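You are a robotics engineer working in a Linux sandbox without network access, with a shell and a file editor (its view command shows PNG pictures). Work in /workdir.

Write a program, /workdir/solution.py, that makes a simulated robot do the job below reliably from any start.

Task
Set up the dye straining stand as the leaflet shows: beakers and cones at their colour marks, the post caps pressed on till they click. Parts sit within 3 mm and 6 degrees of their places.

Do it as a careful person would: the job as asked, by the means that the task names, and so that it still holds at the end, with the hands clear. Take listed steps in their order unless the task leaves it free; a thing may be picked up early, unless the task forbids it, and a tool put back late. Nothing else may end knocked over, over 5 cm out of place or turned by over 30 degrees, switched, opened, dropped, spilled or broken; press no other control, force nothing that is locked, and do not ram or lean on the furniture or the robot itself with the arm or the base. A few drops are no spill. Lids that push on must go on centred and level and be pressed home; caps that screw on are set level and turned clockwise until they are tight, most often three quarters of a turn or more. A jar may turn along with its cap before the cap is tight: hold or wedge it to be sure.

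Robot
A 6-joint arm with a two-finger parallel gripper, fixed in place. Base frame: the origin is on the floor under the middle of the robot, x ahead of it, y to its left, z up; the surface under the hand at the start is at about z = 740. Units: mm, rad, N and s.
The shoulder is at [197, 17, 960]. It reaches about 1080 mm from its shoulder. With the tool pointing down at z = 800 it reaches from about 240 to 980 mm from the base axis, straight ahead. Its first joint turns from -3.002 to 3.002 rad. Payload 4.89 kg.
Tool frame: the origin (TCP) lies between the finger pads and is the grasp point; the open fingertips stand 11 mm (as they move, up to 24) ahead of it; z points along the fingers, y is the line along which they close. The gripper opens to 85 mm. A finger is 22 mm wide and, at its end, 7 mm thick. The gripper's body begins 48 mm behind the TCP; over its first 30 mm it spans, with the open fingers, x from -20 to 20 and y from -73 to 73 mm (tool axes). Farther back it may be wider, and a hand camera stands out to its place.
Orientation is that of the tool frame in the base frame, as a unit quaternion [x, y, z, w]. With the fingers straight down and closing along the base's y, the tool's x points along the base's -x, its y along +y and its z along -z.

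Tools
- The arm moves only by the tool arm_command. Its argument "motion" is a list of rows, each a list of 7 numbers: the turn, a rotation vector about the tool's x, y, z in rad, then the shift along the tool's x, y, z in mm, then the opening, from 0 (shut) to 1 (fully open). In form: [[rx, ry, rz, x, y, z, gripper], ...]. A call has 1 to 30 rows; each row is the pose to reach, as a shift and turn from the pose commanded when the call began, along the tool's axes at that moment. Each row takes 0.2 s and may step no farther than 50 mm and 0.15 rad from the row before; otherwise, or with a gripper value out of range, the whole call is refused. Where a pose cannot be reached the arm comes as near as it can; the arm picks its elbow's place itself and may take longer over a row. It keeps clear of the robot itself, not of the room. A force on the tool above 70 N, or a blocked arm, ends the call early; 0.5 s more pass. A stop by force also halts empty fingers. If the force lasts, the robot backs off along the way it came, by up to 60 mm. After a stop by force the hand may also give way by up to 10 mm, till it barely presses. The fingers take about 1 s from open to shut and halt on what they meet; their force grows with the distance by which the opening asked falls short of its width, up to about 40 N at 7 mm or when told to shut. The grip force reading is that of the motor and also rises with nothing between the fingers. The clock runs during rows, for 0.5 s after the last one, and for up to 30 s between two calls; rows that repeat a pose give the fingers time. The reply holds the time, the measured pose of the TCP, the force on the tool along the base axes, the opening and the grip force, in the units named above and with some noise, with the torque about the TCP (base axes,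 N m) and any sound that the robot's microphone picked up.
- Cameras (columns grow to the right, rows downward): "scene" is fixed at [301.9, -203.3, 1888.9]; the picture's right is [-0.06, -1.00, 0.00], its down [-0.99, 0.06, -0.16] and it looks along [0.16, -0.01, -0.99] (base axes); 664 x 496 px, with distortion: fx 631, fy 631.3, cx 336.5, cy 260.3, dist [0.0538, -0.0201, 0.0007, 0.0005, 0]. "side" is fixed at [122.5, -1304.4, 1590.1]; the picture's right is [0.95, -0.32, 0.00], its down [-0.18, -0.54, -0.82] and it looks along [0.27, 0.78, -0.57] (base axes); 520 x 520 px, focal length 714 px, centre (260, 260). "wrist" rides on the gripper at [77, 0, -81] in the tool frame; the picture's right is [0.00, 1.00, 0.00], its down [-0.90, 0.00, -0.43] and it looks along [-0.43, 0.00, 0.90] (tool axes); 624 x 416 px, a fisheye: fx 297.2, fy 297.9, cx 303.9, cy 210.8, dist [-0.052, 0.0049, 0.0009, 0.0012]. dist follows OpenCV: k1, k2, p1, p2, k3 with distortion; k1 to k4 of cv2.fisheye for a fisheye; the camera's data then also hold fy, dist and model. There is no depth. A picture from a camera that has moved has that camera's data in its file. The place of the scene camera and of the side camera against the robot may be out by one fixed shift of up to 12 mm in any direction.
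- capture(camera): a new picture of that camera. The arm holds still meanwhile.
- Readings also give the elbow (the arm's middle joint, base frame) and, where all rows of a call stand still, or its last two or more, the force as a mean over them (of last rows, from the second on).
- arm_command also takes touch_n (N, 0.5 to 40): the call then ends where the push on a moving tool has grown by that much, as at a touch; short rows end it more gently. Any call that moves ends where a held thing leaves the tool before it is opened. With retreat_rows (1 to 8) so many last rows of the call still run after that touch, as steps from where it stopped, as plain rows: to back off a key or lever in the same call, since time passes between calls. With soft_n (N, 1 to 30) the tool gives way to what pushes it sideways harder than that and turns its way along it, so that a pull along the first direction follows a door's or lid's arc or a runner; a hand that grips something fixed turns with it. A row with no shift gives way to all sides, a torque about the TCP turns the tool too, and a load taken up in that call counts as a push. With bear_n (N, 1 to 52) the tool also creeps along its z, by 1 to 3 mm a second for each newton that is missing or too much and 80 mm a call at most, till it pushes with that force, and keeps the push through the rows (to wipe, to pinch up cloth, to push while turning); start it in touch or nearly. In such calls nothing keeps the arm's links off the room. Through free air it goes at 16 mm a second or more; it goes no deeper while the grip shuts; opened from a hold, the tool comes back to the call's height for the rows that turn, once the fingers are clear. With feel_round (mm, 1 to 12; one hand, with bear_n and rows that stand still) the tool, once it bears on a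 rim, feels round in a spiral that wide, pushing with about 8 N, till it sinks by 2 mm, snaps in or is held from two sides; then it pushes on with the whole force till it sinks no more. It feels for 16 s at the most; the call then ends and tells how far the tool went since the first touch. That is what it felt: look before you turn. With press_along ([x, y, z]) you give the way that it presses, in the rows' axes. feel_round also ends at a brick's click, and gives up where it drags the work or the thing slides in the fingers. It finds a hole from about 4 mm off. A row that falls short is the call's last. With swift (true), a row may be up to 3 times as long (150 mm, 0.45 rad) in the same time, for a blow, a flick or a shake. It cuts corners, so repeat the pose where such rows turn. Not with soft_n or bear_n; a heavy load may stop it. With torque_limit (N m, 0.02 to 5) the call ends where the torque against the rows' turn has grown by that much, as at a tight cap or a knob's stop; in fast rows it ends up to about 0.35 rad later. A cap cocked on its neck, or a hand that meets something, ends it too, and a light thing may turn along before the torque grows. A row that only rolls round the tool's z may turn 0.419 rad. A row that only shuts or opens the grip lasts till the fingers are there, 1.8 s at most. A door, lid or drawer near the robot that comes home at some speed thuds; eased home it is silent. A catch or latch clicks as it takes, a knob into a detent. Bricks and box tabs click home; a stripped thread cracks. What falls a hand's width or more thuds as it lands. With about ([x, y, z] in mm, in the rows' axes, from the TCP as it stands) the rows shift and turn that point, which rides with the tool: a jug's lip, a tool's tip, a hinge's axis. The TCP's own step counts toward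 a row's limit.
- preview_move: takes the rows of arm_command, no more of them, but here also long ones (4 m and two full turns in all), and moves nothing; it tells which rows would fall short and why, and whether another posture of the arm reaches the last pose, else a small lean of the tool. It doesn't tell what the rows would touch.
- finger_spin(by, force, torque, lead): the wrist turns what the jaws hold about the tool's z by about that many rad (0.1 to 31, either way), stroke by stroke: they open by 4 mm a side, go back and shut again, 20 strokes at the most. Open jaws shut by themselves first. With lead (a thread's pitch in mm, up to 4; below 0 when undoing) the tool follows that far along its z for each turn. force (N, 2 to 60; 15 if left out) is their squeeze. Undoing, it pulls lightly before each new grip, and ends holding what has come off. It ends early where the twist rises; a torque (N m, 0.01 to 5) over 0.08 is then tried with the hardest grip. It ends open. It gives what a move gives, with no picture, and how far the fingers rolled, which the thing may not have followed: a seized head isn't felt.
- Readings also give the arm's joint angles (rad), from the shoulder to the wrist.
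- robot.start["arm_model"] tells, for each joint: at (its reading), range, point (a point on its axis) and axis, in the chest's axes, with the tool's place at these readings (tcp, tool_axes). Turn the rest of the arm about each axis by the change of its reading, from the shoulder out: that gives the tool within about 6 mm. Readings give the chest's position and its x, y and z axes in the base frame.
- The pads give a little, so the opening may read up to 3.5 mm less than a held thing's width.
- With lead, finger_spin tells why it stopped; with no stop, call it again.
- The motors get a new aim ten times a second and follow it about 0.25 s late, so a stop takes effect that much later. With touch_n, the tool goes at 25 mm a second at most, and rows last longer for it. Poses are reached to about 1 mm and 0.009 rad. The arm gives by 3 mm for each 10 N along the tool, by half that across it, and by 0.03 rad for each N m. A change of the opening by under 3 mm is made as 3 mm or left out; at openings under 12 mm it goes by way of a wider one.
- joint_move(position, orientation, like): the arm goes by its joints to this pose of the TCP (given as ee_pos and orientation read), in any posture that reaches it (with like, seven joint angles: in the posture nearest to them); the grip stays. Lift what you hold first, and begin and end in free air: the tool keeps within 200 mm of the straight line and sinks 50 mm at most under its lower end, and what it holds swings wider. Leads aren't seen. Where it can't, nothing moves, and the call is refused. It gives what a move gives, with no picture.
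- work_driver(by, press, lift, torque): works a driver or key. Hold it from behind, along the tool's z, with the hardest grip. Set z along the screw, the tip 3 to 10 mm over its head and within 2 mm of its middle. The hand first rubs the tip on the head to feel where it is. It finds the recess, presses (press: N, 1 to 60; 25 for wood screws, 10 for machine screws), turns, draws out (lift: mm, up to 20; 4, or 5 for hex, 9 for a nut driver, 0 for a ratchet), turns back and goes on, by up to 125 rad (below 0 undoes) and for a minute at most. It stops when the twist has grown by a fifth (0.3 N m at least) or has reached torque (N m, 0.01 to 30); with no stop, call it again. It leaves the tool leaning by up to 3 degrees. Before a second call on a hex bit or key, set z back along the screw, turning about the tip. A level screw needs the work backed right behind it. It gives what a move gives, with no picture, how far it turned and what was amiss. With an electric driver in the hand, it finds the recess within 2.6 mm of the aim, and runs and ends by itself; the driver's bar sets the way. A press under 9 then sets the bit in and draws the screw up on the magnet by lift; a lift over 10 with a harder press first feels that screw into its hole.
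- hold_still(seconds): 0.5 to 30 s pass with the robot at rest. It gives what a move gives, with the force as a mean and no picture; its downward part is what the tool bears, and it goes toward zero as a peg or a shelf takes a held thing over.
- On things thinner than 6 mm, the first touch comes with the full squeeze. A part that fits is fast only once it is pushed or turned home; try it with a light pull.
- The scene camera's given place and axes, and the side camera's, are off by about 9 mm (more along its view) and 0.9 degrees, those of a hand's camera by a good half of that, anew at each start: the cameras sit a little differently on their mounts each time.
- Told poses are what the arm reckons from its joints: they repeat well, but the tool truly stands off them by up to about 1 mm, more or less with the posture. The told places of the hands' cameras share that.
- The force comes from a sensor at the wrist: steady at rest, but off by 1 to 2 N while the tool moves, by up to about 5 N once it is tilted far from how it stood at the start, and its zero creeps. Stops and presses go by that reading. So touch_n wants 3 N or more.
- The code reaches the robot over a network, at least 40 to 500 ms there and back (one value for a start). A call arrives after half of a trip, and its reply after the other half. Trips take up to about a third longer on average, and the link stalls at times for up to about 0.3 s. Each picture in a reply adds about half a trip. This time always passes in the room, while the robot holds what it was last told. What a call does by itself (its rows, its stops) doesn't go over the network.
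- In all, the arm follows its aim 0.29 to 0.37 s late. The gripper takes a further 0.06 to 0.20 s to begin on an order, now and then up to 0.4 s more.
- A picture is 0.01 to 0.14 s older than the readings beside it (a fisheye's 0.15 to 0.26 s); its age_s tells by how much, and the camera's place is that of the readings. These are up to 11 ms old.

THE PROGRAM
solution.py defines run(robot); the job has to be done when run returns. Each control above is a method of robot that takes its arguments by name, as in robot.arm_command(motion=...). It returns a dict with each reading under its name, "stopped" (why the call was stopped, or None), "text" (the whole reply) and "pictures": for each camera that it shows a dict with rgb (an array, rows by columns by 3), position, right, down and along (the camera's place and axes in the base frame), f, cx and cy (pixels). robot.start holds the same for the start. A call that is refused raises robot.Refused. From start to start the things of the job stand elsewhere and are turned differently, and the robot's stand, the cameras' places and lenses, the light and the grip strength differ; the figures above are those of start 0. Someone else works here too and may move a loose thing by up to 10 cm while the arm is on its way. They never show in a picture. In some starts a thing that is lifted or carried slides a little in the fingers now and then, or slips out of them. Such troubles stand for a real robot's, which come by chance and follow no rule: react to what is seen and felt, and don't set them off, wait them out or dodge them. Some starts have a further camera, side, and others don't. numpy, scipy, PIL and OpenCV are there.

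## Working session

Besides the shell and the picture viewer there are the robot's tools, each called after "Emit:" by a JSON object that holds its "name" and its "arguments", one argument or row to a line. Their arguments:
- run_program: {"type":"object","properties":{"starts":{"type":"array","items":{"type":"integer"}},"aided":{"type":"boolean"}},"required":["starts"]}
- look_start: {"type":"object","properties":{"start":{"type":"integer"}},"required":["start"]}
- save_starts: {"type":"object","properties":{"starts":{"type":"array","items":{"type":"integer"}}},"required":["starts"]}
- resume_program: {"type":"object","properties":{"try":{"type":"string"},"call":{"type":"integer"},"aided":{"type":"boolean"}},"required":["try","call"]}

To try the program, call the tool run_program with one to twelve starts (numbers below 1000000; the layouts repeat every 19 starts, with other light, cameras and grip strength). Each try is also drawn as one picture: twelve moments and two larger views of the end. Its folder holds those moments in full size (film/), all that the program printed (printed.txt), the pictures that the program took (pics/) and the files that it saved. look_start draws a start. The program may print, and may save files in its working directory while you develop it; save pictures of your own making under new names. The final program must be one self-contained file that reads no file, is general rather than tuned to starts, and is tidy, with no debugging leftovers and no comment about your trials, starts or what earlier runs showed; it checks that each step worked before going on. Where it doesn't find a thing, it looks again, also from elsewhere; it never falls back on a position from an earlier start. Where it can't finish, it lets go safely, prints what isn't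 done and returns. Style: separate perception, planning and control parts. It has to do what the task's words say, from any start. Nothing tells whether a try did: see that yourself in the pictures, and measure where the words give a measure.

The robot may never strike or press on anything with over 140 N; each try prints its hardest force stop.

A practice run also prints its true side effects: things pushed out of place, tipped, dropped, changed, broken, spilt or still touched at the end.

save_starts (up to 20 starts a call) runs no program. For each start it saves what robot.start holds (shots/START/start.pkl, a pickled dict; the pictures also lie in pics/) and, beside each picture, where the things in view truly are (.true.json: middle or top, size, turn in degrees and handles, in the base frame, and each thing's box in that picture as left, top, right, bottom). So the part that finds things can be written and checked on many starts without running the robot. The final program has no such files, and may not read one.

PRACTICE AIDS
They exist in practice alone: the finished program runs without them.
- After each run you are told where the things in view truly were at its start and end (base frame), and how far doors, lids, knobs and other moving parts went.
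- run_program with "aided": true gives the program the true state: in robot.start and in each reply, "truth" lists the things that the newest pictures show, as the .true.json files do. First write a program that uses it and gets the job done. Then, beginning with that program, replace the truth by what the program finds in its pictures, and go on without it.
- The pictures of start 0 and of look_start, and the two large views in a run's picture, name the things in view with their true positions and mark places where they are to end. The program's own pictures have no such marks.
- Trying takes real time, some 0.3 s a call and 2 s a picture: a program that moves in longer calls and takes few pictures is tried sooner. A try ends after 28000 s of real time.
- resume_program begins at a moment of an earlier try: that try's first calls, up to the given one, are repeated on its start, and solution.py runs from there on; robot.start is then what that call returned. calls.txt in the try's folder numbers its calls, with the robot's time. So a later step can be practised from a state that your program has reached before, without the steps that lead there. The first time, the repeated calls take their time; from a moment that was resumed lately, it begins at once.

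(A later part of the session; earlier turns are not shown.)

Emit:
{"name": "run_program", "arguments": {
  "starts": [38,39,42,44,45,49,51,53,54,55,56,60],
  "aided": true
}}

```text
start 38: the program ran to its end; ended at 1075 s after 635 calls; force stops 0; side effects: none; picture: runs/018_start38/film.png
truly, at the start (base frame, mm): stand base middle [483.0, -240.0, 765.0], turned -90.0 degrees; well plate middle [316.0, 166.0, 755.0], turned -86.0 degrees; bridge middle [348.0, -240.0, 755.0], turned -90.0 degrees; square post middle [551.0, 140.0, 816.0], turned -90.0 degrees; square post middle [551.0, 60.0, 816.0], turned -90.0 degrees; yellow beaker middle [446.0, 63.0, 778.0], turned -90.0 degrees; yellow filter cone middle [549.0, -619.0, 789.0], turned -90.0 degrees; mesh sieve middle [458.0, -445.0, 759.0], turned 30.0 degrees; pink beaker middle [450.0, -54.0, 778.0], turned -90.0 degrees; pink filter cone middle [548.0, -471.0, 789.0], turned -90.0 degrees; mesh sieve middle [439.0, -538.0, 759.0], turned -90.0 degrees; teal beaker middle [427.0, 207.0, 774.0], turned 119.0 degrees; teal filter cone middle [549.0, -545.0, 789.0], turned -90.0 degrees; mesh sieve middle [361.0, -659.0, 759.0], turned 112.0 degrees; pestle middle [559.0, -41.0, 795.0], turned 25.0 degrees; post cap middle [322.0, -475.0, 758.0], turned -180.0 degrees
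truly, at the end (base frame, mm): stand base middle [483.0, -240.0, 765.0], turned -90.0 degrees; well plate middle [500.0, -240.0, 777.0], turned -90.0 degrees; bridge middle [501.0, -239.0, 872.0], turned 91.0 degrees; square post middle [501.0, -367.0, 822.0], turned -180.0 degrees; square post middle [500.0, -112.0, 822.0], turned -90.0 degrees; yellow beaker middle [501.0, -166.0, 800.0], turned -135.0 degrees; yellow filter cone middle [500.0, -166.0, 860.0], turned -76.0 degrees; mesh sieve middle [500.0, -166.0, 895.0], turned -15.0 degrees; pink beaker middle [501.0, -240.0, 800.0], turned -102.0 degrees; pink filter cone middle [501.0, -240.0, 860.0], turned -75.0 degrees; mesh sieve middle [501.0, -240.0, 895.0], turned -100.0 degrees; teal beaker middle [500.0, -314.0, 800.0], turned -109.0 degrees; teal filter cone middle [502.0, -314.0, 860.0], turned -75.0 degrees; mesh sieve middle [502.0, -314.0, 895.0], turned 142.0 degrees; pestle middle [447.0, -357.0, 801.0], turned 10.0 degrees; post cap middle [500.0, -112.0, 887.0], turned -150.0 degrees
Setback: the teal beaker slipped out of the fingers.
Setback: the teal beaker would not go into its place.
Setback: the fingers did not close on the bridge.
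Setback: the sieve slipped out of the fingers.
The stand is set up.

start 39: the program ran to its end; ended at 803 s after 476 calls; force stops 0; side effects: none; picture: runs/018_start39/film.png
truly, at the start (base frame, mm): stand base middle [430.0, -240.0, 765.0], turned -90.0 degrees; well plate middle [331.0, 59.0, 755.0], turned 101.0 degrees; bridge middle [274.0, -227.0, 755.0], turned 102.0 degrees; square post middle [500.0, 140.0, 816.0], turned -90.0 degrees; square post middle [500.0, 60.0, 816.0], turned -90.0 degrees; yellow beaker middle [447.0, 60.0, 778.0], turned 74.0 degrees; yellow filter cone middle [495.0, -619.0, 789.0], turned -90.0 degrees; mesh sieve middle [407.0, -457.0, 759.0], turned -45.0 degrees; pink beaker middle [422.0, -17.0, 778.0], turned -7.0 degrees; pink filter cone middle [495.0, -471.0, 789.0], turned -90.0 degrees; mesh sieve middle [409.0, -556.0, 759.0], turned -22.0 degrees; teal beaker middle [435.0, 181.0, 778.0], turned -74.0 degrees; teal filter cone middle [495.0, -545.0, 789.0], turned -90.0 degrees; mesh sieve middle [398.0, -658.0, 759.0], turned 31.0 degrees; pestle middle [483.0, -57.0, 795.0], turned -80.0 degrees; post cap middle [262.0, -528.0, 758.0], turned -90.0 degrees
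truly, at the end (base frame, mm): stand base middle [430.0, -240.0, 765.0], turned -90.0 degrees; well plate middle [448.0, -240.0, 777.0], turned 90.0 degrees; bridge middle [448.0, -240.0, 872.0], turned 90.0 degrees; square post middle [449.0, -368.0, 822.0], turned 180.0 degrees; square post middle [448.0, -112.0, 822.0], turned -90.0 degrees; yellow beaker middle [448.0, -167.0, 800.0], turned 30.0 degrees; yellow filter cone middle [449.0, -166.0, 860.0], turned -76.0 degrees; mesh sieve middle [449.0, -166.0, 895.0], turned -105.0 degrees; pink beaker middle [448.0, -240.0, 800.0], turned -22.0 degrees; pink filter cone middle [449.0, -240.0, 860.0], turned -75.0 degrees; mesh sieve middle [449.0, -240.0, 895.0], turned -53.0 degrees; teal beaker middle [448.0, -314.0, 800.0], turned -134.0 degrees; teal filter cone middle [450.0, -315.0, 860.0], turned -90.0 degrees; mesh sieve middle [449.0, -314.0, 895.0], turned 1.0 degrees; pestle middle [394.0, -357.0, 801.0], turned 10.0 degrees; post cap middle [448.0, -112.0, 887.0], turned 0.0 degrees
The stand is set up.

start 42: the program ran to its end; ended at 675 s after 447 calls; force stops 0; side effects: none; picture: runs/018_start42/film.png
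truly, at the start (base frame, mm): stand base middle [480.0, -290.0, 765.0], turned -90.0 degrees; well plate middle [334.0, -23.0, 755.0], turned -97.0 degrees; bridge middle [345.0, -290.0, 755.0], turned -90.0 degrees; square post middle [550.0, 90.0, 816.0], turned -90.0 degrees; square post middle [550.0, 10.0, 816.0], turned -90.0 degrees; yellow beaker middle [420.0, 1.0, 778.0], turned -160.0 degrees; yellow filter cone middle [545.0, -669.0, 789.0], turned -90.0 degrees; mesh sieve middle [415.0, -514.0, 759.0], turned -96.0 degrees; pink beaker middle [504.0, -54.0, 778.0], turned -176.0 degrees; pink filter cone middle [545.0, -521.0, 789.0], turned -90.0 degrees; mesh sieve middle [435.0, -588.0, 759.0], turned -90.0 degrees; teal beaker middle [492.0, 89.0, 778.0], turned -62.0 degrees; teal filter cone middle [545.0, -595.0, 789.0], turned -90.0 degrees; mesh sieve middle [372.0, -685.0, 759.0], turned -25.0 degrees; pestle middle [571.0, -116.0, 795.0], turned 18.0 degrees; post cap middle [332.0, -511.0, 758.0], turned 127.0 degrees
truly, at the end (base frame, mm): stand base middle [480.0, -290.0, 765.0], turned -90.0 degrees; well plate middle [498.0, -290.0, 777.0], turned 90.0 degrees; bridge middle [498.0, -290.0, 872.0], turned -90.0 degrees; square post middle [498.0, -418.0, 822.0], turned -180.0 degrees; square post middle [498.0, -162.0, 822.0], turned -90.0 degrees; yellow beaker middle [498.0, -216.0, 800.0], turned 154.0 degrees; yellow filter cone middle [498.0, -216.0, 860.0], turned -75.0 degrees; mesh sieve middle [498.0, -215.0, 895.0], turned -66.0 degrees; pink beaker middle [498.0, -290.0, 800.0], turned 169.0 degrees; pink filter cone middle [499.0, -290.0, 860.0], turned -75.0 degrees; mesh sieve middle [498.0, -290.0, 895.0],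 turned -75.0 degrees; teal beaker middle [499.0, -365.0, 800.0], turned -122.0 degrees; teal filter cone middle [499.0, -365.0, 860.0], turned -90.0 degrees; mesh sieve middle [499.0, -364.0, 895.0], turned -10.0 degrees; pestle middle [445.0, -408.0, 801.0], turned 18.0 degrees; post cap middle [498.0, -162.0, 887.0], turned -161.0 degrees
The stand is set up.

start 44: the program ran to its end; ended at 740 s after 401 calls; force stops 0; side effects: none; picture: runs/018_start44/film.png
truly, at the start (base frame, mm): stand base middle [530.0, -290.0, 765.0], turned -90.0 degrees; well plate middle [370.0, 77.0, 755.0], turned 67.0 degrees; bridge middle [395.0, -290.0, 755.0], turned -90.0 degrees; square post middle [600.0, 90.0, 816.0], turned -90.0 degrees; square post middle [600.0, 10.0, 816.0], turned -90.0 degrees; yellow beaker middle [517.0, 23.0, 778.0], turned -157.0 degrees; yellow filter cone middle [595.0, -669.0, 789.0], turned -90.0 degrees; mesh sieve middle [485.0, -502.0, 759.0], turned -90.0 degrees; pink beaker middle [498.0, -95.0, 778.0], turned 95.0 degrees; pink filter cone middle [595.0, -521.0, 789.0], turned -90.0 degrees; mesh sieve middle [405.0, -682.0, 759.0], turned 93.0 degrees; teal beaker middle [493.0, 140.0, 778.0], turned 79.0 degrees; teal filter cone middle [595.0, -595.0, 789.0], turned -90.0 degrees; mesh sieve middle [514.0, -608.0, 759.0], turned 100.0 degrees; pestle middle [557.0, -51.0, 795.0], turned 36.0 degrees; post cap middle [383.0, -496.0, 758.0], turned -35.0 degrees
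truly, at the end (base frame, mm): stand base middle [530.0, -290.0, 765.0], turned -90.0 degrees; well plate middle [548.0, -290.0, 777.0], turned -90.0 degrees; bridge middle [549.0, -290.0, 872.0], turned -90.0 degrees; square post middle [548.0, -418.0, 822.0], turned 180.0 degrees; square post middle [548.0, -162.0, 822.0], turned -89.0 degrees; yellow beaker middle [548.0, -217.0, 800.0], turned 158.0 degrees; yellow filter cone middle [549.0, -216.0, 860.0], turned -76.0 degrees; mesh sieve middle [549.0, -216.0, 895.0], turned -75.0 degrees; pink beaker middle [548.0, -290.0, 800.0], turned 124.0 degrees; pink filter cone middle [549.0, -291.0, 860.0], turned -76.0 degrees; mesh sieve middle [549.0, -365.0, 895.0], turned 124.0 degrees; teal beaker middle [547.0, -363.0, 800.0], turned 19.0 degrees; teal filter cone middle [549.0, -365.0, 860.0], turned -76.0 degrees; mesh sieve middle [549.0, -290.0, 895.0], turned 70.0 degrees; pestle middle [495.0, -408.0, 801.0], turned 51.0 degrees; post cap middle [548.0, -162.0, 887.0], turned -3.0 degrees
The stand is set up.

start 45: the program ran to its end; ended at 1055 s after 488 calls; force stops 0; side effects: none; picture: runs/018_start45/film.png
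truly, at the start (base frame, mm): stand base middle [532.0, -296.0, 765.0], turned -89.0 degrees; well plate middle [366.0, 53.0, 755.0], turned 80.0 degrees; bridge middle [387.0, -286.0, 755.0], turned 103.0 degrees; square post middle [598.0, 85.0, 816.0], turned -89.0 degrees; square post middle [599.0, 5.0, 816.0], turned -89.0 degrees; yellow beaker middle [524.0, 11.0, 778.0], turned -135.0 degrees; yellow filter cone middle [601.0, -674.0, 789.0], turned -89.0 degrees; mesh sieve middle [516.0, -516.0, 759.0], turned 87.0 degrees; pink beaker middle [511.0, -76.0, 778.0], turned 167.0 degrees; pink filter cone middle [600.0, -526.0, 789.0], turned -89.0 degrees; mesh sieve middle [424.0, -542.0, 759.0], turned -64.0 degrees; teal beaker middle [473.0, 89.0, 778.0], turned -3.0 degrees; teal filter cone middle [600.0, -600.0, 789.0], turned -89.0 degrees; mesh sieve middle [515.0, -708.0, 759.0], turned 71.0 degrees; pestle middle [576.0, -74.0, 795.0], turned -67.0 degrees; post cap middle [359.0, -580.0, 758.0], turned -91.0 degrees
truly, at the end (base frame, mm): stand base middle [532.0, -296.0, 765.0], turned -89.0 degrees; well plate middle [550.0, -295.0, 777.0], turned 91.0 degrees; bridge middle [551.0, -296.0, 872.0], turned 91.0 degrees; square post middle [551.0, -424.0, 822.0], turned -180.0 degrees; square post middle [549.0, -168.0, 822.0], turned -89.0 degrees; yellow beaker middle [550.0, -222.0, 800.0], turned -179.0 degrees; yellow filter cone middle [550.0, -222.0, 860.0], turned -78.0 degrees; mesh sieve middle [550.0, -222.0, 895.0], turned 27.0 degrees; pink beaker middle [550.0, -296.0, 800.0], turned 152.0 degrees; pink filter cone middle [551.0, -296.0, 860.0], turned -75.0 degrees; mesh sieve middle [550.0, -296.0, 895.0], turned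 -34.0 degrees; teal beaker middle [551.0, -369.0, 800.0], turned -63.0 degrees; teal filter cone middle [551.0, -370.0, 860.0], turned -75.0 degrees; mesh sieve middle [551.0, -370.0, 895.0], turned 40.0 degrees; pestle middle [497.0, -414.0, 801.0], turned -37.0 degrees; post cap middle [549.0, -168.0, 887.0], turned -15.0 degrees
Setback: the bridge slipped out of the fingers.
Setback: the bridge slipped out of the fingers.
Setback: the bridge slipped out of the fingers.
Setback: the bridge slipped out of the fingers.
The stand is set up.

start 49: the program ran to its end; ended at 950 s after 604 calls; force stops 0; side effects: none; picture: runs/018_start49/film.png
truly, at the start (base frame, mm): stand base middle [480.0, -290.0, 765.0], turned -90.0 degrees; well plate middle [345.0, 15.0, 755.0], turned -90.0 degrees; bridge middle [345.0, -290.0, 755.0], turned -90.0 degrees; square post middle [550.0, 90.0, 816.0], turned -90.0 degrees; square post middle [550.0, 10.0, 816.0], turned -90.0 degrees; yellow beaker middle [445.0, 13.0, 778.0], turned -90.0 degrees; yellow filter cone middle [545.0, -669.0, 789.0], turned -90.0 degrees; mesh sieve middle [415.0, -510.0, 759.0], turned 3.0 degrees; pink beaker middle [460.0, -69.0, 778.0], turned -159.0 degrees; pink filter cone middle [545.0, -521.0, 789.0], turned -90.0 degrees; mesh sieve middle [456.0, -652.0, 759.0], turned -69.0 degrees; teal beaker middle [423.0, 92.0, 778.0], turned -99.0 degrees; teal filter cone middle [545.0, -595.0, 789.0], turned -90.0 degrees; mesh sieve middle [347.0, -699.0, 759.0], turned 30.0 degrees; pestle middle [540.0, -93.0, 795.0], turned 90.0 degrees; post cap middle [259.0, -483.0, 749.0], turned -30.0 degrees
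truly, at the end (base frame, mm): stand base middle [480.0, -290.0, 765.0], turned -90.0 degrees; well plate middle [498.0, -290.0, 777.0], turned -90.0 degrees; bridge middle [498.0, -290.0, 872.0], turned -90.0 degrees; square post middle [498.0, -418.0, 822.0], turned 180.0 degrees; square post middle [498.0, -162.0, 822.0], turned -90.0 degrees; yellow beaker middle [498.0, -217.0, 800.0], turned -135.0 degrees; yellow filter cone middle [498.0, -217.0, 860.0], turned -75.0 degrees; mesh sieve middle [498.0, -216.0, 895.0], turned 33.0 degrees; pink beaker middle [498.0, -290.0, 800.0], turned -174.0 degrees; pink filter cone middle [499.0, -291.0, 860.0], turned -75.0 degrees; mesh sieve middle [499.0, -291.0, 895.0], turned -99.0 degrees; teal beaker middle [498.0, -365.0, 800.0], turned -159.0 degrees; teal filter cone middle [498.0, -364.0, 860.0], turned -90.0 degrees; mesh sieve middle [499.0, -364.0, 895.0], turned 45.0 degrees; pestle middle [444.0, -408.0, 801.0], turned 165.0 degrees; post cap middle [498.0, -418.0, 887.0], turned 90.0 degrees
Setback: the fingers did not close on the cap.
The stand is set up.

start 51: the program ran to its end; ended at 804 s after 459 calls; force stops 0; side effects: none; picture: runs/018_start51/film.png
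truly, at the start (base frame, mm): stand base middle [530.0, -240.0, 765.0], turned -90.0 degrees; well plate middle [395.0, 65.0, 755.0], turned -90.0 degrees; bridge middle [395.0, -240.0, 755.0], turned -90.0 degrees; square post middle [600.0, 140.0, 816.0], turned -90.0 degrees; square post middle [600.0, 60.0, 816.0], turned -90.0 degrees; yellow beaker middle [473.0, 62.0, 778.0], turned -148.0 degrees; yellow filter cone middle [595.0, -619.0, 789.0], turned -90.0 degrees; mesh sieve middle [485.0, -452.0, 759.0], turned -90.0 degrees; pink beaker middle [478.0, -44.0, 778.0], turned 120.0 degrees; pink filter cone middle [595.0, -471.0, 789.0], turned -90.0 degrees; mesh sieve middle [485.0, -538.0, 759.0], turned -90.0 degrees; teal beaker middle [495.0, 145.0, 778.0], turned -90.0 degrees; teal filter cone middle [595.0, -545.0, 789.0], turned -90.0 degrees; mesh sieve middle [464.0, -637.0, 759.0], turned -72.0 degrees; pestle middle [565.0, -29.0, 795.0], turned 52.0 degrees; post cap middle [395.0, -480.0, 758.0], turned -90.0 degrees
truly, at the end (base frame, mm): stand base middle [530.0, -240.0, 765.0], turned -90.0 degrees; well plate middle [548.0, -240.0, 777.0], turned 90.0 degrees; bridge middle [548.0, -240.0, 872.0], turned -90.0 degrees; square post middle [548.0, -368.0, 822.0], turned 179.0 degrees; square post middle [548.0, -112.0, 822.0], turned -90.0 degrees; yellow beaker middle [548.0, -166.0, 800.0], turned 176.0 degrees; yellow filter cone middle [548.0, -166.0, 860.0], turned -76.0 degrees; mesh sieve middle [548.0, -166.0, 895.0], turned -60.0 degrees; pink beaker middle [548.0, -239.0, 800.0], turned 104.0 degrees; pink filter cone middle [548.0, -240.0, 860.0], turned -98.0 degrees; mesh sieve middle [548.0, -239.0, 895.0],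 turned -75.0 degrees; teal beaker middle [548.0, -314.0, 800.0], turned -158.0 degrees; teal filter cone middle [548.0, -313.0, 860.0], turned -75.0 degrees; mesh sieve middle [548.0, -313.0, 895.0], turned -41.0 degrees; pestle middle [494.0, -358.0, 801.0], turned 98.0 degrees; post cap middle [548.0, -112.0, 887.0], turned -105.0 degrees
Setback: the post slipped out of the fingers.
Setback: the yellow beaker slipped out of the fingers.
The stand is set up.

start 53: the program ran to its end; ended at 724 s after 478 calls; force stops 0; side effects: none; picture: runs/018_start53/film.png
truly, at the start (base frame, mm): stand base middle [430.0, -190.0, 765.0], turned -90.0 degrees; well plate middle [283.0, 151.0, 755.0], turned -99.0 degrees; bridge middle [295.0, -190.0, 755.0], turned -90.0 degrees; square post middle [500.0, 190.0, 816.0], turned -90.0 degrees; square post middle [500.0, 110.0, 816.0], turned -90.0 degrees; yellow beaker middle [424.0, 114.0, 778.0], turned -100.0 degrees; yellow filter cone middle [495.0, -569.0, 789.0], turned -90.0 degrees; mesh sieve middle [415.0, -413.0, 759.0], turned 1.0 degrees; pink beaker middle [431.0, 24.0, 778.0], turned 128.0 degrees; pink filter cone middle [495.0, -421.0, 789.0], turned -90.0 degrees; mesh sieve middle [385.0, -488.0, 759.0], turned -90.0 degrees; teal beaker middle [412.0, 220.0, 778.0], turned -143.0 degrees; teal filter cone middle [495.0, -495.0, 789.0], turned -90.0 degrees; mesh sieve middle [391.0, -586.0, 759.0], turned 104.0 degrees; pestle middle [523.0, -136.0, 795.0], turned 148.0 degrees; post cap middle [251.0, -426.0, 758.0], turned -78.0 degrees
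truly, at the end (base frame, mm): stand base middle [430.0, -190.0, 765.0], turned -90.0 degrees; well plate middle [448.0, -190.0, 777.0], turned -90.0 degrees; bridge middle [448.0, -190.0, 872.0], turned 90.0 degrees; square post middle [448.0, -318.0, 822.0], turned -180.0 degrees; square post middle [448.0, -62.0, 822.0], turned -90.0 degrees; yellow beaker middle [448.0, -116.0, 800.0], turned -160.0 degrees; yellow filter cone middle [448.0, -116.0, 860.0], turned -75.0 degrees; mesh sieve middle [448.0, -116.0, 895.0], turned 121.0 degrees; pink beaker middle [448.0, -190.0, 800.0], turned 113.0 degrees; pink filter cone middle [448.0, -189.0, 860.0], turned -75.0 degrees; mesh sieve middle [448.0, -189.0, 895.0], turned -75.0 degrees; teal beaker middle [448.0, -264.0, 800.0], turned 143.0 degrees; teal filter cone middle [447.0, -264.0, 860.0], turned -75.0 degrees; mesh sieve middle [447.0, -264.0, 895.0], turned 104.0 degrees; pestle middle [394.0, -309.0, 801.0], turned -17.0 degrees; post cap middle [448.0, -62.0, 887.0], turned 74.0 degrees
Setback: the fingers did not close on the well plate.
The stand is set up.

start 54: the program ran to its end; ended at 1040 s after 636 calls; force stops 0; side effects: none; picture: runs/018_start54/film.png
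truly, at the start (base frame, mm): stand base middle [584.0, -194.0, 765.0], turned -91.0 degrees; well plate middle [423.0, 193.0, 755.0], turned 79.0 degrees; bridge middle [429.0, -111.0, 755.0], turned -94.0 degrees; square post middle [659.0, 185.0, 816.0], turned -91.0 degrees; square post middle [658.0, 105.0, 816.0], turned -91.0 degrees; yellow beaker middle [570.0, 128.0, 778.0], turned -178.0 degrees; yellow filter cone middle [643.0, -574.0, 789.0], turned -91.0 degrees; mesh sieve middle [536.0, -405.0, 759.0], turned -91.0 degrees; pink beaker middle [565.0, 7.0, 778.0], turned 105.0 degrees; pink filter cone middle [645.0, -426.0, 789.0], turned -91.0 degrees; mesh sieve middle [542.0, -557.0, 759.0], turned -88.0 degrees; teal beaker middle [547.0, 250.0, 775.0], turned -123.0 degrees; teal filter cone middle [644.0, -500.0, 789.0], turned -91.0 degrees; mesh sieve middle [463.0, -608.0, 759.0], turned 69.0 degrees; pestle middle [651.0, 61.0, 795.0], turned 175.0 degrees; post cap middle [360.0, -396.0, 749.0], turned 103.0 degrees
truly, at the end (base frame, mm): stand base middle [584.0, -194.0, 765.0], turned -91.0 degrees; well plate middle [601.0, -194.0, 777.0], turned -91.0 degrees; bridge middle [602.0, -194.0, 872.0], turned -91.0 degrees; square post middle [600.0, -322.0, 822.0], turned -91.0 degrees; square post middle [603.0, -66.0, 822.0], turned -1.0 degrees; yellow beaker middle [603.0, -121.0, 800.0], turned 122.0 degrees; yellow filter cone middle [603.0, -121.0, 860.0], turned -79.0 degrees; mesh sieve middle [603.0, -121.0, 895.0], turned -64.0 degrees; pink beaker middle [602.0, -194.0, 800.0], turned 81.0 degrees; pink filter cone middle [602.0, -194.0, 860.0], turned -95.0 degrees; mesh sieve middle [602.0, -194.0, 895.0], turned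 -103.0 degrees; teal beaker middle [601.0, -268.0, 800.0], turned 89.0 degrees; teal filter cone middle [602.0, -268.0, 860.0], turned -91.0 degrees; mesh sieve middle [602.0, -269.0, 895.0], turned 84.0 degrees; pestle middle [547.0, -311.0, 801.0], turned 175.0 degrees; post cap middle [600.0, -322.0, 887.0], turned -10.0 degrees
Setback: the well plate slipped out of the fingers.
Setback: the pink beaker slipped out of the fingers.
Setback: the cap slipped out of the fingers.
Setback: the cap slipped out of the fingers.
Setback: the fingers did not close on the sieve.
The stand is set up.

start 55: the program ran to its end; ended at 677 s after 410 calls; force stops 0; side effects: none; picture: runs/018_start55/film.png
truly, at the start (base frame, mm): stand base middle [530.0, -290.0, 765.0], turned -90.0 degrees; well plate middle [395.0, 15.0, 755.0], turned -90.0 degrees; bridge middle [395.0, -290.0, 755.0], turned -90.0 degrees; square post middle [600.0, 90.0, 816.0], turned -90.0 degrees; square post middle [600.0, 10.0, 816.0], turned -90.0 degrees; yellow beaker middle [471.0, 1.0, 778.0], turned 32.0 degrees; yellow filter cone middle [595.0, -669.0, 789.0], turned -90.0 degrees; mesh sieve middle [485.0, -502.0, 759.0], turned -90.0 degrees; pink beaker middle [495.0, -69.0, 778.0], turned -90.0 degrees; pink filter cone middle [595.0, -521.0, 789.0], turned -90.0 degrees; mesh sieve middle [464.0, -615.0, 759.0], turned 2.0 degrees; teal beaker middle [542.0, 80.0, 778.0], turned -21.0 degrees; teal filter cone middle [595.0, -595.0, 789.0], turned -90.0 degrees; mesh sieve middle [451.0, -707.0, 759.0], turned 167.0 degrees; pestle middle [577.0, -55.0, 795.0], turned 85.0 degrees; post cap middle [374.0, -487.0, 758.0], turned 2.0 degrees
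truly, at the end (base frame, mm): stand base middle [530.0, -290.0, 765.0], turned -90.0 degrees; well plate middle [548.0, -290.0, 777.0], turned -90.0 degrees; bridge middle [549.0, -290.0, 872.0], turned -90.0 degrees; square post middle [549.0, -418.0, 822.0], turned -180.0 degrees; square post middle [548.0, -162.0, 822.0], turned -90.0 degrees; yellow beaker middle [548.0, -215.0, 800.0], turned -12.0 degrees; yellow filter cone middle [549.0, -216.0, 860.0], turned -75.0 degrees; mesh sieve middle [549.0, -215.0, 895.0], turned -75.0 degrees; pink beaker middle [548.0, -290.0, 800.0], turned -101.0 degrees; pink filter cone middle [549.0, -290.0, 860.0], turned -76.0 degrees; mesh sieve middle [549.0, -289.0, 895.0], turned 17.0 degrees; teal beaker middle [548.0, -364.0, 800.0], turned -81.0 degrees; teal filter cone middle [550.0, -364.0, 860.0], turned -75.0 degrees; mesh sieve middle [549.0, -364.0, 895.0], turned -163.0 degrees; pestle middle [495.0, -408.0, 801.0], turned 100.0 degrees; post cap middle [548.0, -162.0, 887.0], turned 76.0 degrees
The stand is set up.

start 56: the program crashed; ended at 1041 s after 504 calls; force stops 0; side effects: ds cap0 is still touched; picture: runs/018_start56/film.png
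truly, at the start (base frame, mm): stand base middle [580.0, -190.0, 765.0], turned -90.0 degrees; well plate middle [431.0, 173.0, 755.0], turned -118.0 degrees; bridge middle [445.0, -190.0, 755.0], turned -90.0 degrees; square post middle [650.0, 190.0, 816.0], turned -90.0 degrees; square post middle [650.0, 110.0, 816.0], turned -90.0 degrees; yellow beaker middle [558.0, 106.0, 778.0], turned -89.0 degrees; yellow filter cone middle [645.0, -569.0, 789.0], turned -90.0 degrees; mesh sieve middle [455.0, -386.0, 759.0], turned -122.0 degrees; pink beaker middle [545.0, 31.0, 778.0], turned -90.0 degrees; pink filter cone middle [645.0, -421.0, 789.0], turned -90.0 degrees; mesh sieve middle [560.0, -457.0, 759.0], turned -55.0 degrees; teal beaker middle [589.0, 239.0, 778.0], turned -123.0 degrees; teal filter cone middle [645.0, -495.0, 789.0], turned -90.0 degrees; mesh sieve middle [551.0, -569.0, 759.0], turned -117.0 degrees; pestle middle [635.0, 60.0, 795.0], turned -47.0 degrees; post cap middle [424.0, -476.0, 758.0], turned -62.0 degrees
truly, at the end (base frame, mm): stand base middle [581.0, -190.0, 765.0], turned -90.0 degrees; well plate middle [599.0, -191.0, 777.0], turned 90.0 degrees; bridge middle [600.0, -191.0, 872.0], turned -90.0 degrees; square post middle [599.0, -319.0, 822.0], turned -90.0 degrees; square post middle [601.0, -63.0, 822.0], turned -90.0 degrees; yellow beaker middle [600.0, -117.0, 800.0], turned 180.0 degrees; yellow filter cone middle [645.0, -569.0, 789.0], turned -90.0 degrees; mesh sieve middle [455.0, -386.0, 759.0], turned -122.0 degrees; pink beaker middle [599.0, -191.0, 800.0], turned -106.0 degrees; pink filter cone middle [645.0, -421.0, 789.0], turned -90.0 degrees; mesh sieve middle [560.0, -457.0, 759.0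], turned -55.0 degrees; teal beaker middle [598.0, -265.0, 800.0], turned 146.0 degrees; teal filter cone middle [645.0, -495.0, 789.0], turned -90.0 degrees; mesh sieve middle [551.0, -569.0, 759.0], turned -117.0 degrees; pestle middle [636.0, 60.0, 795.0], turned -47.0 degrees; post cap middle [530.0, 149.0, 794.0], turned 2.0 degrees
Setback: the teal beaker slipped out of the fingers.
Setback: the first cap would not go into its place.
Setback: the first cap would not go into its place.
practice time is up

start 60: the program ran to its end; ended at 1013 s after 571 calls; force stops 0; side effects: ds rest tipped; picture: runs/018_start60/film.png
truly, at the start (base frame, mm): stand base middle [430.0, -390.0, 765.0], turned -90.0 degrees; well plate middle [295.0, -85.0, 755.0], turned -90.0 degrees; bridge middle [277.0, -446.0, 755.0], turned -100.0 degrees; square post middle [500.0, -10.0, 816.0], turned -90.0 degrees; square post middle [500.0, -90.0, 816.0], turned -90.0 degrees; yellow beaker middle [395.0, -87.0, 778.0], turned -90.0 degrees; yellow filter cone middle [495.0, -769.0, 789.0], turned -90.0 degrees; mesh sieve middle [385.0, -602.0, 759.0], turned -90.0 degrees; pink beaker middle [480.0, -160.0, 778.0], turned -172.0 degrees; pink filter cone middle [495.0, -621.0, 789.0], turned -90.0 degrees; mesh sieve middle [407.0, -771.0, 759.0], turned 70.0 degrees; teal beaker middle [395.0, -5.0, 778.0], turned -90.0 degrees; teal filter cone middle [495.0, -695.0, 789.0], turned -90.0 degrees; mesh sieve middle [313.0, -777.0, 759.0], turned -100.0 degrees; pestle middle [524.0, -225.0, 795.0], turned -33.0 degrees; post cap middle [295.0, -630.0, 758.0], turned -90.0 degrees
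truly, at the end (base frame, mm): stand base middle [430.0, -390.0, 765.0], turned -90.0 degrees; well plate middle [448.0, -390.0, 777.0], turned -90.0 degrees; bridge middle [449.0, -390.0, 872.0], turned -90.0 degrees; square post middle [448.0, -518.0, 822.0], turned 180.0 degrees; square post middle [449.0, -262.0, 822.0], turned 180.0 degrees; yellow beaker middle [448.0, -316.0, 800.0], turned -120.0 degrees; yellow filter cone middle [448.0, -316.0, 860.0], turned 146.0 degrees; mesh sieve middle [449.0, -315.0, 895.0], turned -90.0 degrees; pink beaker middle [448.0, -391.0, 800.0], turned 174.0 degrees; pink filter cone middle [449.0, -390.0, 860.0], turned -78.0 degrees; mesh sieve middle [448.0, -390.0, 895.0], turned 10.0 degrees; teal beaker middle [447.0, -463.0, 800.0], turned -46.0 degrees; teal filter cone middle [448.0, -463.0, 860.0], turned -90.0 degrees; mesh sieve middle [448.0, -463.0, 895.0], turned -85.0 degrees; pestle middle [395.0, -507.0, 801.0], turned -33.0 degrees; post cap middle [449.0, -262.0, 887.0], turned -105.0 degrees
Setback: the yellow cone slipped out of the fingers.
Setback: the pink cone slipped out of the fingers.
Setback: the fingers did not close on the sieve.
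The stand is set up.
```

```bash
cd /workdir && ls && ls runs | tail -30 && wc -l src/*.py && cat build.sh
```

```text
build.sh
dev.txt
drops.off
pics
resume.txt
runs
shots
solution.py
src
start0
tmp
013_start4
013_start5
014_start3
015_start2
015_start3
015_start33
015_start4
015_start5
015_start8
016_start10
016_start12
016_start14
016_start2
016_start3
016_start5
016_start8
016_start9
017_start10
018_start38
018_start39
018_start42
018_start44
018_start45
018_start49
018_start51
018_start53
018_start54
018_start55
018_start56
018_start60
    98 src/a_geometry.py
   141 src/b_shapes.py
   177 src/c_kit.py
   323 src/d_measure.py
   145 src/e_search.py
   389 src/f_scene.py
   406 src/g_plan.py
    84 src/h_arm.py
   438 src/i_job.py
  2201 total
#!/bin/bash
cd /workdir
if [ "$1" = final ]; then cat src/*.py > solution.py; else cat src/*.py tmp/devtail.py > solution.py; fi
python3 -c "import ast;ast.parse(open('/workdir/solution.py').read())" && wc -l solution.py
```

```bash
cd /workdir && cat src/i_job.py
```

```text
# ======================================================================================
# Control: the job
# ======================================================================================

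TABLE_HEIGHT = 740.0    # as the robot's description gives it, roughly
TRIES = 6               # for each step
PATIENCE = 3000.0       # s for the whole job


class Setback(Exception):
    """A step went wrong in a way that a fresh try may mend."""


class Job:
    """Works through the leaflet, looking before and after each step."""

    def __init__(self, robot):
        self.arm, self.kinematics = Arm(robot), Kinematics(robot.start)
        self.scene = self.planner = None
        self.stages = leaflet(COLOURS)
        self.held = None        # the part in the fingers, in the tool's frame
        self.held_view = None   # the last view in which it was measured
        self.origin = None      # the plan by which it was taken
        self.shunned = []       # tool poses at which a grip has failed

    @property
    def steps(self):
        return [step for stage in self.stages for step in stage]

    # Moving and looking

    def carried(self, tool):
        return [self.held.at(tool @ self.held.pose)] if self.held else []

    def gripping(self):
        hold = HOLDS[self.held.shape]
        return -(5.8 if hold.soft else 3.5) < self.arm.opening - hold.width < 2.5

    def move(self, *targets, **options):
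        """Moves the arm, and notices if the held part is lost on the way."""
        arrived = self.arm.move(*targets, **options)
        if self.held and not self.gripping():
            fallen, self.held = self.carried(self.arm.measured)[0], None
            self.scene.add_fallen(fallen)
            raise Setback(f"the {fallen.shape.name} slipped out of the fingers")
        return arrived

    def way_to(self, target):
        """A way for the tool. A part is not carried over the stand if the arm can take it round."""
        arm, planner = self.arm, self.planner
        if np.less(apart(arm.aim, target), (15, 12)).all():
            return [target]
        joints = arm.joints[self.kinematics.live]
        if self.held and (corners := planner.round_the_stand(arm.aim, target)):
            way = planner.route(arm.aim, joints, target, self.held, corners)
            if arm.could_follow(way):
                return way
        return planner.route(arm.aim, joints, target, self.held)

    def allowed(self, first, last):
        return self.arm.could_follow(self.way_to(first) + [last])

    def travel(self, target):
        return self.move(*self.way_to(target), step=25 if self.held else 42)

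    def look_from(self, place, height, yaw=0.0, pitch=5.0):
        """A view from above a place, or from as near to there as the arm reaches."""
        inward = unit((self.scene.base.middle - place) * (1, 1, 0))
        self.arm.grip = FULL_OPENING
        for k in range(8):
            target = pointing_down(*(place + 30 * k * inward)[:2], self.scene.level + height, yaw, pitch)
            target[2, 3] = max(target[2, 3], self.planner.safe_height(target, None))
            target = self.kinematics.eased(target)
            if self.kinematics.solve(target) is not None and self.allowed(target, target):
                self.travel(target)
                break
        return self.arm.look()

    def look_round(self, body):
        """Close views of a body from three sides."""
        return [self.look_from(body.middle, body.top - self.scene.level + 80, yaw) for yaw in (-100, 0, 100)]

    # Taking stock

    def find_stand(self):
        """Finds the base, and learns from several views of it how the camera sits on the hand."""
        arm, level = self.arm, TABLE_HEIGHT + MAT_HEIGHT
        height = level + 320
        arm.grip = FULL_OPENING
        arm.move(shift(z=max(height - arm.aim[2, 3], 0)) @ arm.aim)
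        for bearing, reach in product((-33, 0, -60, 30), (530, 680, 400)):
            arm.move(self.kinematics.eased(pointing_down(*apply(turn(Z, bearing), reach * X)[:2], height)))
            views = [arm.look()]
            base = find_base(views[0], level)
            if base:
                break
        else:
            raise Setback("the stand's base was not found")
        self.scene = Scene(base)
        self.planner = Planner(self.kinematics, self.scene, self.allowed)
        for yaw, pitch in ((0, -18), (0, 25), (80, 0), (-90, 0)):
            target = self.kinematics.eased(pointing_down(*base.middle[:2], self.scene.level + 190, yaw, pitch))
            if self.kinematics.solve(target) is not None:
                self.travel(target)
                views.append(arm.look())
        arm.mount, base = calibrate(base, views)
        colours = read_marks(base, views)
        self.stages = leaflet(colours)
        base = Body(make_base([CUES[colour] for colour in colours]), base.pose)
        arm.mount, base = calibrate(base, views)
        self.scene = self.planner.scene = Scene(base)
        return views[0]

    def survey(self, overview=None):
        """Looks along the table till every part has been seen."""
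        scene = self.scene
        for forward, sideways, yaw in ((-45, (-390, -195, 0, 195, 390), 0), (60, (480, 290, 90, -90, -290, -480), -25),
                                       (-130, (-480, -290, -90, 90, 290, 480), 25)):
            views = [self.look_from(scene.base.middle + (forward, y, 0), 260, yaw) for y in sideways]
            if scene.mat is None and overview:
                scene.find_mat([overview] + views)
            if not scene.add_parts(self.steps, views) or not scene.add_parts(self.steps, views, thorough=True):
                return

    def seek(self, name):
        """Looks for a loose part round about where it was. Tells whether it was found."""
        place, views = self.scene.bodies[name].middle, []
        for offset, yaw in (((0, 0, 0), 0), ((0, 90, 0), -50), ((0, -90, 0), 50), ((90, 0, 0), 0), ((-110, 0, 0), 0)):
            views.append(self.look_from(place + offset, 240, yaw))
            if self.scene.locate(name, views[-3:], thorough=len(views) > 1):
                return True
        return False

    def study(self, name):
        """Measures a loose part closely from three sides. One that has gone is looked for all over the table."""
        scene = self.scene
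        for _ in range(2):
            if scene.grades[name] == GUESSED and not self.seek(name):
                break
            if scene.study(name, self.look_round(scene.bodies[name])):
                return
            scene.grades[name] = GUESSED
        del scene.bodies[name]
        self.survey()

    def clear_doubts(self, shape):
        """Makes sure of the parts that have got away, and of the doubtful ones of that shape."""
        scene = self.scene
        if not scene.loose(shape):
            self.survey()
        for _ in range(2):
            for name in scene.loose():
                if scene.grades[name] == GUESSED or scene.bodies[name].shape is shape and scene.in_doubt(name):
                    self.study(name)

    # Picking up

    def choose(self, step):
        """A loose part for the step, a plan for it, and whether that leads straight to its seat. Or None."""
        scene = self.scene
        for name in sorted(scene.loose(step.shape), key=scene.urgency):
            if plan := self.planner.seating(name, scene.seat(step), self.shunned):
                return name, plan, True
            if plan := self.planner.regrip(name, scene.seat(step), self.shunned):
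                return name, plan, False
        return None

    def draw_clear(self, shape):
        """Draws a part that the fingers can't get round away from its neighbours, with a fingertip on top of it."""
        arm = self.arm
        for name in self.scene.loose(shape):
            self.scene.grades[name] = GUESSED
            if ends := self.planner.stroke(name):
                start, end = ends
                arm.set_grip(0)
                if self.travel(shift(z=40) @ start) and not arm.move(shift(z=-6) @ start, step=3, touch_n=3):
                    arm.bear(4, arm.rows_to([shift(z=arm.aim[2, 3] - end[2, 3]) @ end], step=2.5))
                arm.move(shift(z=40) @ arm.aim, step=8)
                return
        raise Setback(f"no {shape.name} was found that the hand can take")

    def approach(self, name, plan):
        """Stops above the part and measures it. Tells whether the plan still holds."""
        scene, body = self.scene, self.scene.bodies[name]
        self.arm.grip = FULL_OPENING
        if not self.travel(backed_off(plan.start @ plan.grip, body)):
            self.shunned.append(plan.start @ plan.grip)
            raise Setback(f"the arm did not get to the {body.shape.name}")
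        view = self.arm.look()
        scene.review(view, spared=name)
        if not scene.stayed(name, view) and not scene.locate(name, [view]):
            scene.grades[name] = GUESSED
        if scene.in_doubt(name):
            return False
        body = scene.bodies[name]
        start = like_pose(body, plan.start)
        distance, turning = apart(start, plan.start)
        plan.start, hand = start, Hand(plan.opening, HOLDS[body.shape].width)
        cost = self.planner.cost(start @ plan.grip, body, hand, scene.others(name))
        return distance < 12 and turning < 8 and cost < DEAREST

    def grasp(self, name, plan):
        arm, body = self.arm, self.scene.bodies[name]
        tool = plan.start @ plan.grip
        back = backed_off(tool, body)
        arm.grip = plan.opening
        arm.move(*[back] * 4)
        if arm.move(tool, step=5, touch_n=4) or apart(arm.aim, tool)[0] < 2.5:
            sunk = apply(inverse(tool), arm.measured[:3, 3])[2]
            arm.set_grip(HOLDS[body.shape].width - 8)
            self.held, self.held_view, self.origin = body.at(shift(z=-sunk) @ inverse(plan.grip)), None, plan
            if self.gripping():
                del self.scene.bodies[name]
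                self.watch_held()
                return
            self.held = None
            arm.set_grip(plan.opening)
        self.shunned.append(tool)
        self.scene.grades[name] = GUESSED
        arm.move(back, step=15)
        raise Setback(f"the fingers did not close on the {body.shape.name}")

    # Setting down

    def watch_held(self):
        """A view in which the held part has been measured anew."""
        view, hold = self.arm.look(), HOLDS[self.held.shape]
        squash = min(self.arm.opening / hold.width, 1) if hold.soft else 1
        sighting = fit_held(self.carried(view.tool)[0], view, self.scene.others(), squash, self.held_view)
        if sighting.support > 0.4:
            self.held = self.held.at(inverse(view.tool) @ sighting.body.pose)
        if sighting.support > 0.4 or not self.held_view:
            self.held_view = view
        return view

    def holding_at(self, at, rise=0.0):
        """The tool's pose that puts the held part at a pose, or that far above it."""
        return shift(z=rise) @ at @ inverse(self.held.pose)

    def let_go(self, opening):
        """Opens the fingers and backs away. Returns the name of the part, which is loose again."""
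        arm, body = self.arm, self.carried(self.arm.measured)[0]
        self.held = None
        arm.set_grip(opening)
        arm.move(backed_off(arm.aim, body), step=14)
        return self.scene.add(body, GUESSED)

    def set_down(self, goal, opening):
        """Sets the held part on the mat, softly."""
        self.move(shift(z=40) @ self.arm.aim, step=14)
        self.travel(self.holding_at(goal, 35))
        self.watch_held()
        if self.move(self.holding_at(goal, 30), self.holding_at(goal, 8), step=5, touch_n=5):
            self.move(self.holding_at(goal, -4), step=1, touch_n=3)
        return self.let_go(opening)

    def hover(self, step, goal, rise):
        """Takes the held part to that height over the mouth of its seat: up first, then across, then down."""
        target = self.holding_at(goal, step.entry + rise)
        climb = target[2, 3] - self.arm.aim[2, 3]
        corner = shift(z=climb) @ self.arm.aim if climb > 0 else shift(z=-climb) @ target
        if not self.move(corner, target, step=5, touch_n=6):
            raise Setback(f"the {step.name} could not be brought over its place")

    def line_up(self, step, goal, views):
        """Brings the held part just above its seat, going by pictures of both. Returns the seat."""
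        scene = self.scene
        for _ in range(4):
            views[1:] = [self.watch_held()]
            held = self.carried(views[-1].tool)
            scene.fit_stand(views, held)
            for name in step.holders:
                if name in scene.seated:
                    scene.fit_seated(name, views, held)
            goal = like_pose(Body(step.shape, scene.seat(step)), goal)
            self.hover(step, goal, 7)
            if np.less(apart(self.arm.aim, views[-1].tool), (1.5, 0.6)).all():
                break
        return goal

    def carry(self, step, goal):
        """Takes the held part to the stand and looks at both. A flat part is held aside, or it would hide the stand."""
        self.move(shift(z=60) @ self.arm.aim, step=15)
        target = self.holding_at(goal, step.entry + 45)
        if step.shape.flat:
            target = shift(*(60 * self.planner.front)) @ target
            target[2, 3] = self.planner.safe_height(target, self.held)
            target = self.kinematics.eased(target)
        if not self.travel(target):
            raise Setback(f"the {step.name} could not be carried to the stand")
        view = self.watch_held()
        self.scene.review(view, self.carried(view.tool))
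        self.scene.fit_stand([view], self.carried(view.tool))
        return view

    def insert(self, step, goal):
        """Lowers the held part into its seat, and tries a little to each side where it comes to rest too high."""
        views = [self.carry(step, goal)]
        goal = like_pose(Body(step.shape, self.scene.seat(step)), goal)
        if apart(self.arm.aim, self.holding_at(goal, step.entry + 45))[0] > 15:
            self.travel(self.holding_at(goal, step.entry + 45))
        self.hover(step, goal, 7)
        for miss in (0 * X, X, -X, Y, -Y, 2 * X, -2 * X):
            goal = self.line_up(step, goal, views)
            aim = goal @ pose(1.2 * miss)
            if self.move(self.holding_at(aim, step.entry + 3), step=4, touch_n=5):
                self.move(self.holding_at(aim, -3), step=1.5, touch_n=5)
            if self.settled(step, goal):
                return
            self.move(shift(z=step.entry + 7 - self.height_over(goal)) @ self.arm.aim, step=5)
        raise Setback(f"the {step.name} would not go into its place")

    def height_over(self, goal):
        return misfit(self.carried(self.arm.measured)[0], goal)[1]

    def settled(self, step, goal):
        """Whether the held part is down in its seat; a cap is pressed home for that."""
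        self.watch_held()
        if step.shape is CAP:
            return self.height_over(goal) < 10 and self.press_cap()
        before = step.entry
        while 2 < self.height_over(goal) < before - 1:
            before = self.height_over(goal)
            self.arm.bear(9, [self.arm.aim] * 6, soft_n=2)
            self.watch_held()
        return self.height_over(goal) < 3

    def press_cap(self):
        """Presses the cap on, harder if need be. Tells whether it clicked."""
        arm, start = self.arm, self.arm.aim
        for force in (32, 44):
            arm.heard = ""
            arm.bear(force, [arm.aim] * 8)
            clicked = "snap" in arm.heard or "click" in arm.heard
            arm.move(shift(z=arm.aim[2, 3] - start[2, 3]) @ start, step=1)
            if clicked:
                return True
        return False

    def verify(self, step, name):
        """Checks by sight that the part is in its seat. A cap that has clicked is fast, and must not be pulled at."""
        scene = self.scene
        self.arm.set_grip(FULL_OPENING)
        for closely in (False, True):
            views = self.look_round(Body(step.shape, scene.seat(step))) if closely else [self.arm.look()]
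            scene.fit_stand(views)
            if step.shape is CAP or scene.sits(name, step, views):
                scene.count_in(name, step, views)
                return
        raise Setback(f"the {step.name} does not sit in its place")

    # The whole job

    def out_of_time(self):
        return self.arm.reading["time"] > PATIENCE

    def attempt(self, step):
        for _ in range(8):
            if self.out_of_time():
                break
            self.clear_doubts(step.shape)
            if name := self.scene.lying_in(step):
                self.verify(step, name)
                return
            choice = self.choose(step)
            if choice is None:
                self.draw_clear(step.shape)
                continue
            name, plan, final = choice
            if self.approach(name, plan):
                self.grasp(name, plan)
                if final:
                    self.insert(step, plan.goal)
                    self.verify(step, self.let_go(plan.opening))
                    return
                self.set_down(plan.goal, plan.opening)
        raise Setback(f"the {step.name} could not be taken the right way up")

    def put_back(self):
        """Frees the hand of a part that could not be seated."""
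        while self.held:
            try:
                self.set_down(self.origin.start, self.origin.opening)
            except Setback as setback:
                print(f"Setback: {setback}.")

    def undone(self, steps):
        return [step for step in steps if self.scene is None or step.name not in self.scene.seated]

    def build(self):
        """Goes through the stages in their order. Within one, a step that has failed twice waits for the others."""
        failures = Counter()
        while steps := next(filter(None, map(self.undone, self.stages)), None):
            step = min(steps, key=lambda step: failures[step.name] // 2)
            if failures[step.name] == TRIES or self.out_of_time():
                return
            try:
                self.attempt(step)
            except Setback as setback:
                print(f"Setback: {setback}.")
                failures[step.name] += 1
                self.put_back()
                self.inspect()
            else:
                if not self.undone(self.steps):
                    self.inspect()

    def inspect(self):
        """Looks the stand over. A part that has left its seat is struck off, to be looked for and fitted again."""
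        scene, views = self.scene, []
        missed = [name for name in scene.seated if scene.bodies[name].shape is not CAP]
        for x, yaw in ((-90, 0), (90, 0), (-60, 60), (60, -60)):
            if missed:
                views.append(self.look_from(apply(scene.base.pose, (x, 0, 0)), 270, yaw))
            if missed and len(views) % 2 == 0:
                scene.fit_stand(views)
                missed = [name for name in missed if scene.has_left(name, views[-2:])]
        for name in missed:
            print(f"Setback: the {name} is no longer seen in its place.")
            del scene.seated[name]
            scene.add(scene.bodies.pop(name), GUESSED)

    def run(self):
        try:
            self.survey(self.find_stand())
            self.build()
        except (Setback, self.arm.robot.Refused) as trouble:
            print(f"Gave up: {trouble}.")
            self.put_back()
        self.arm.move(shift(z=60) @ self.arm.aim)
        undone = ", ".join(step.name for step in self.undone(self.steps))
        print(f"Not done: {undone}." if undone else "The stand is set up.")


def run(robot):
    Job(robot).run()
```

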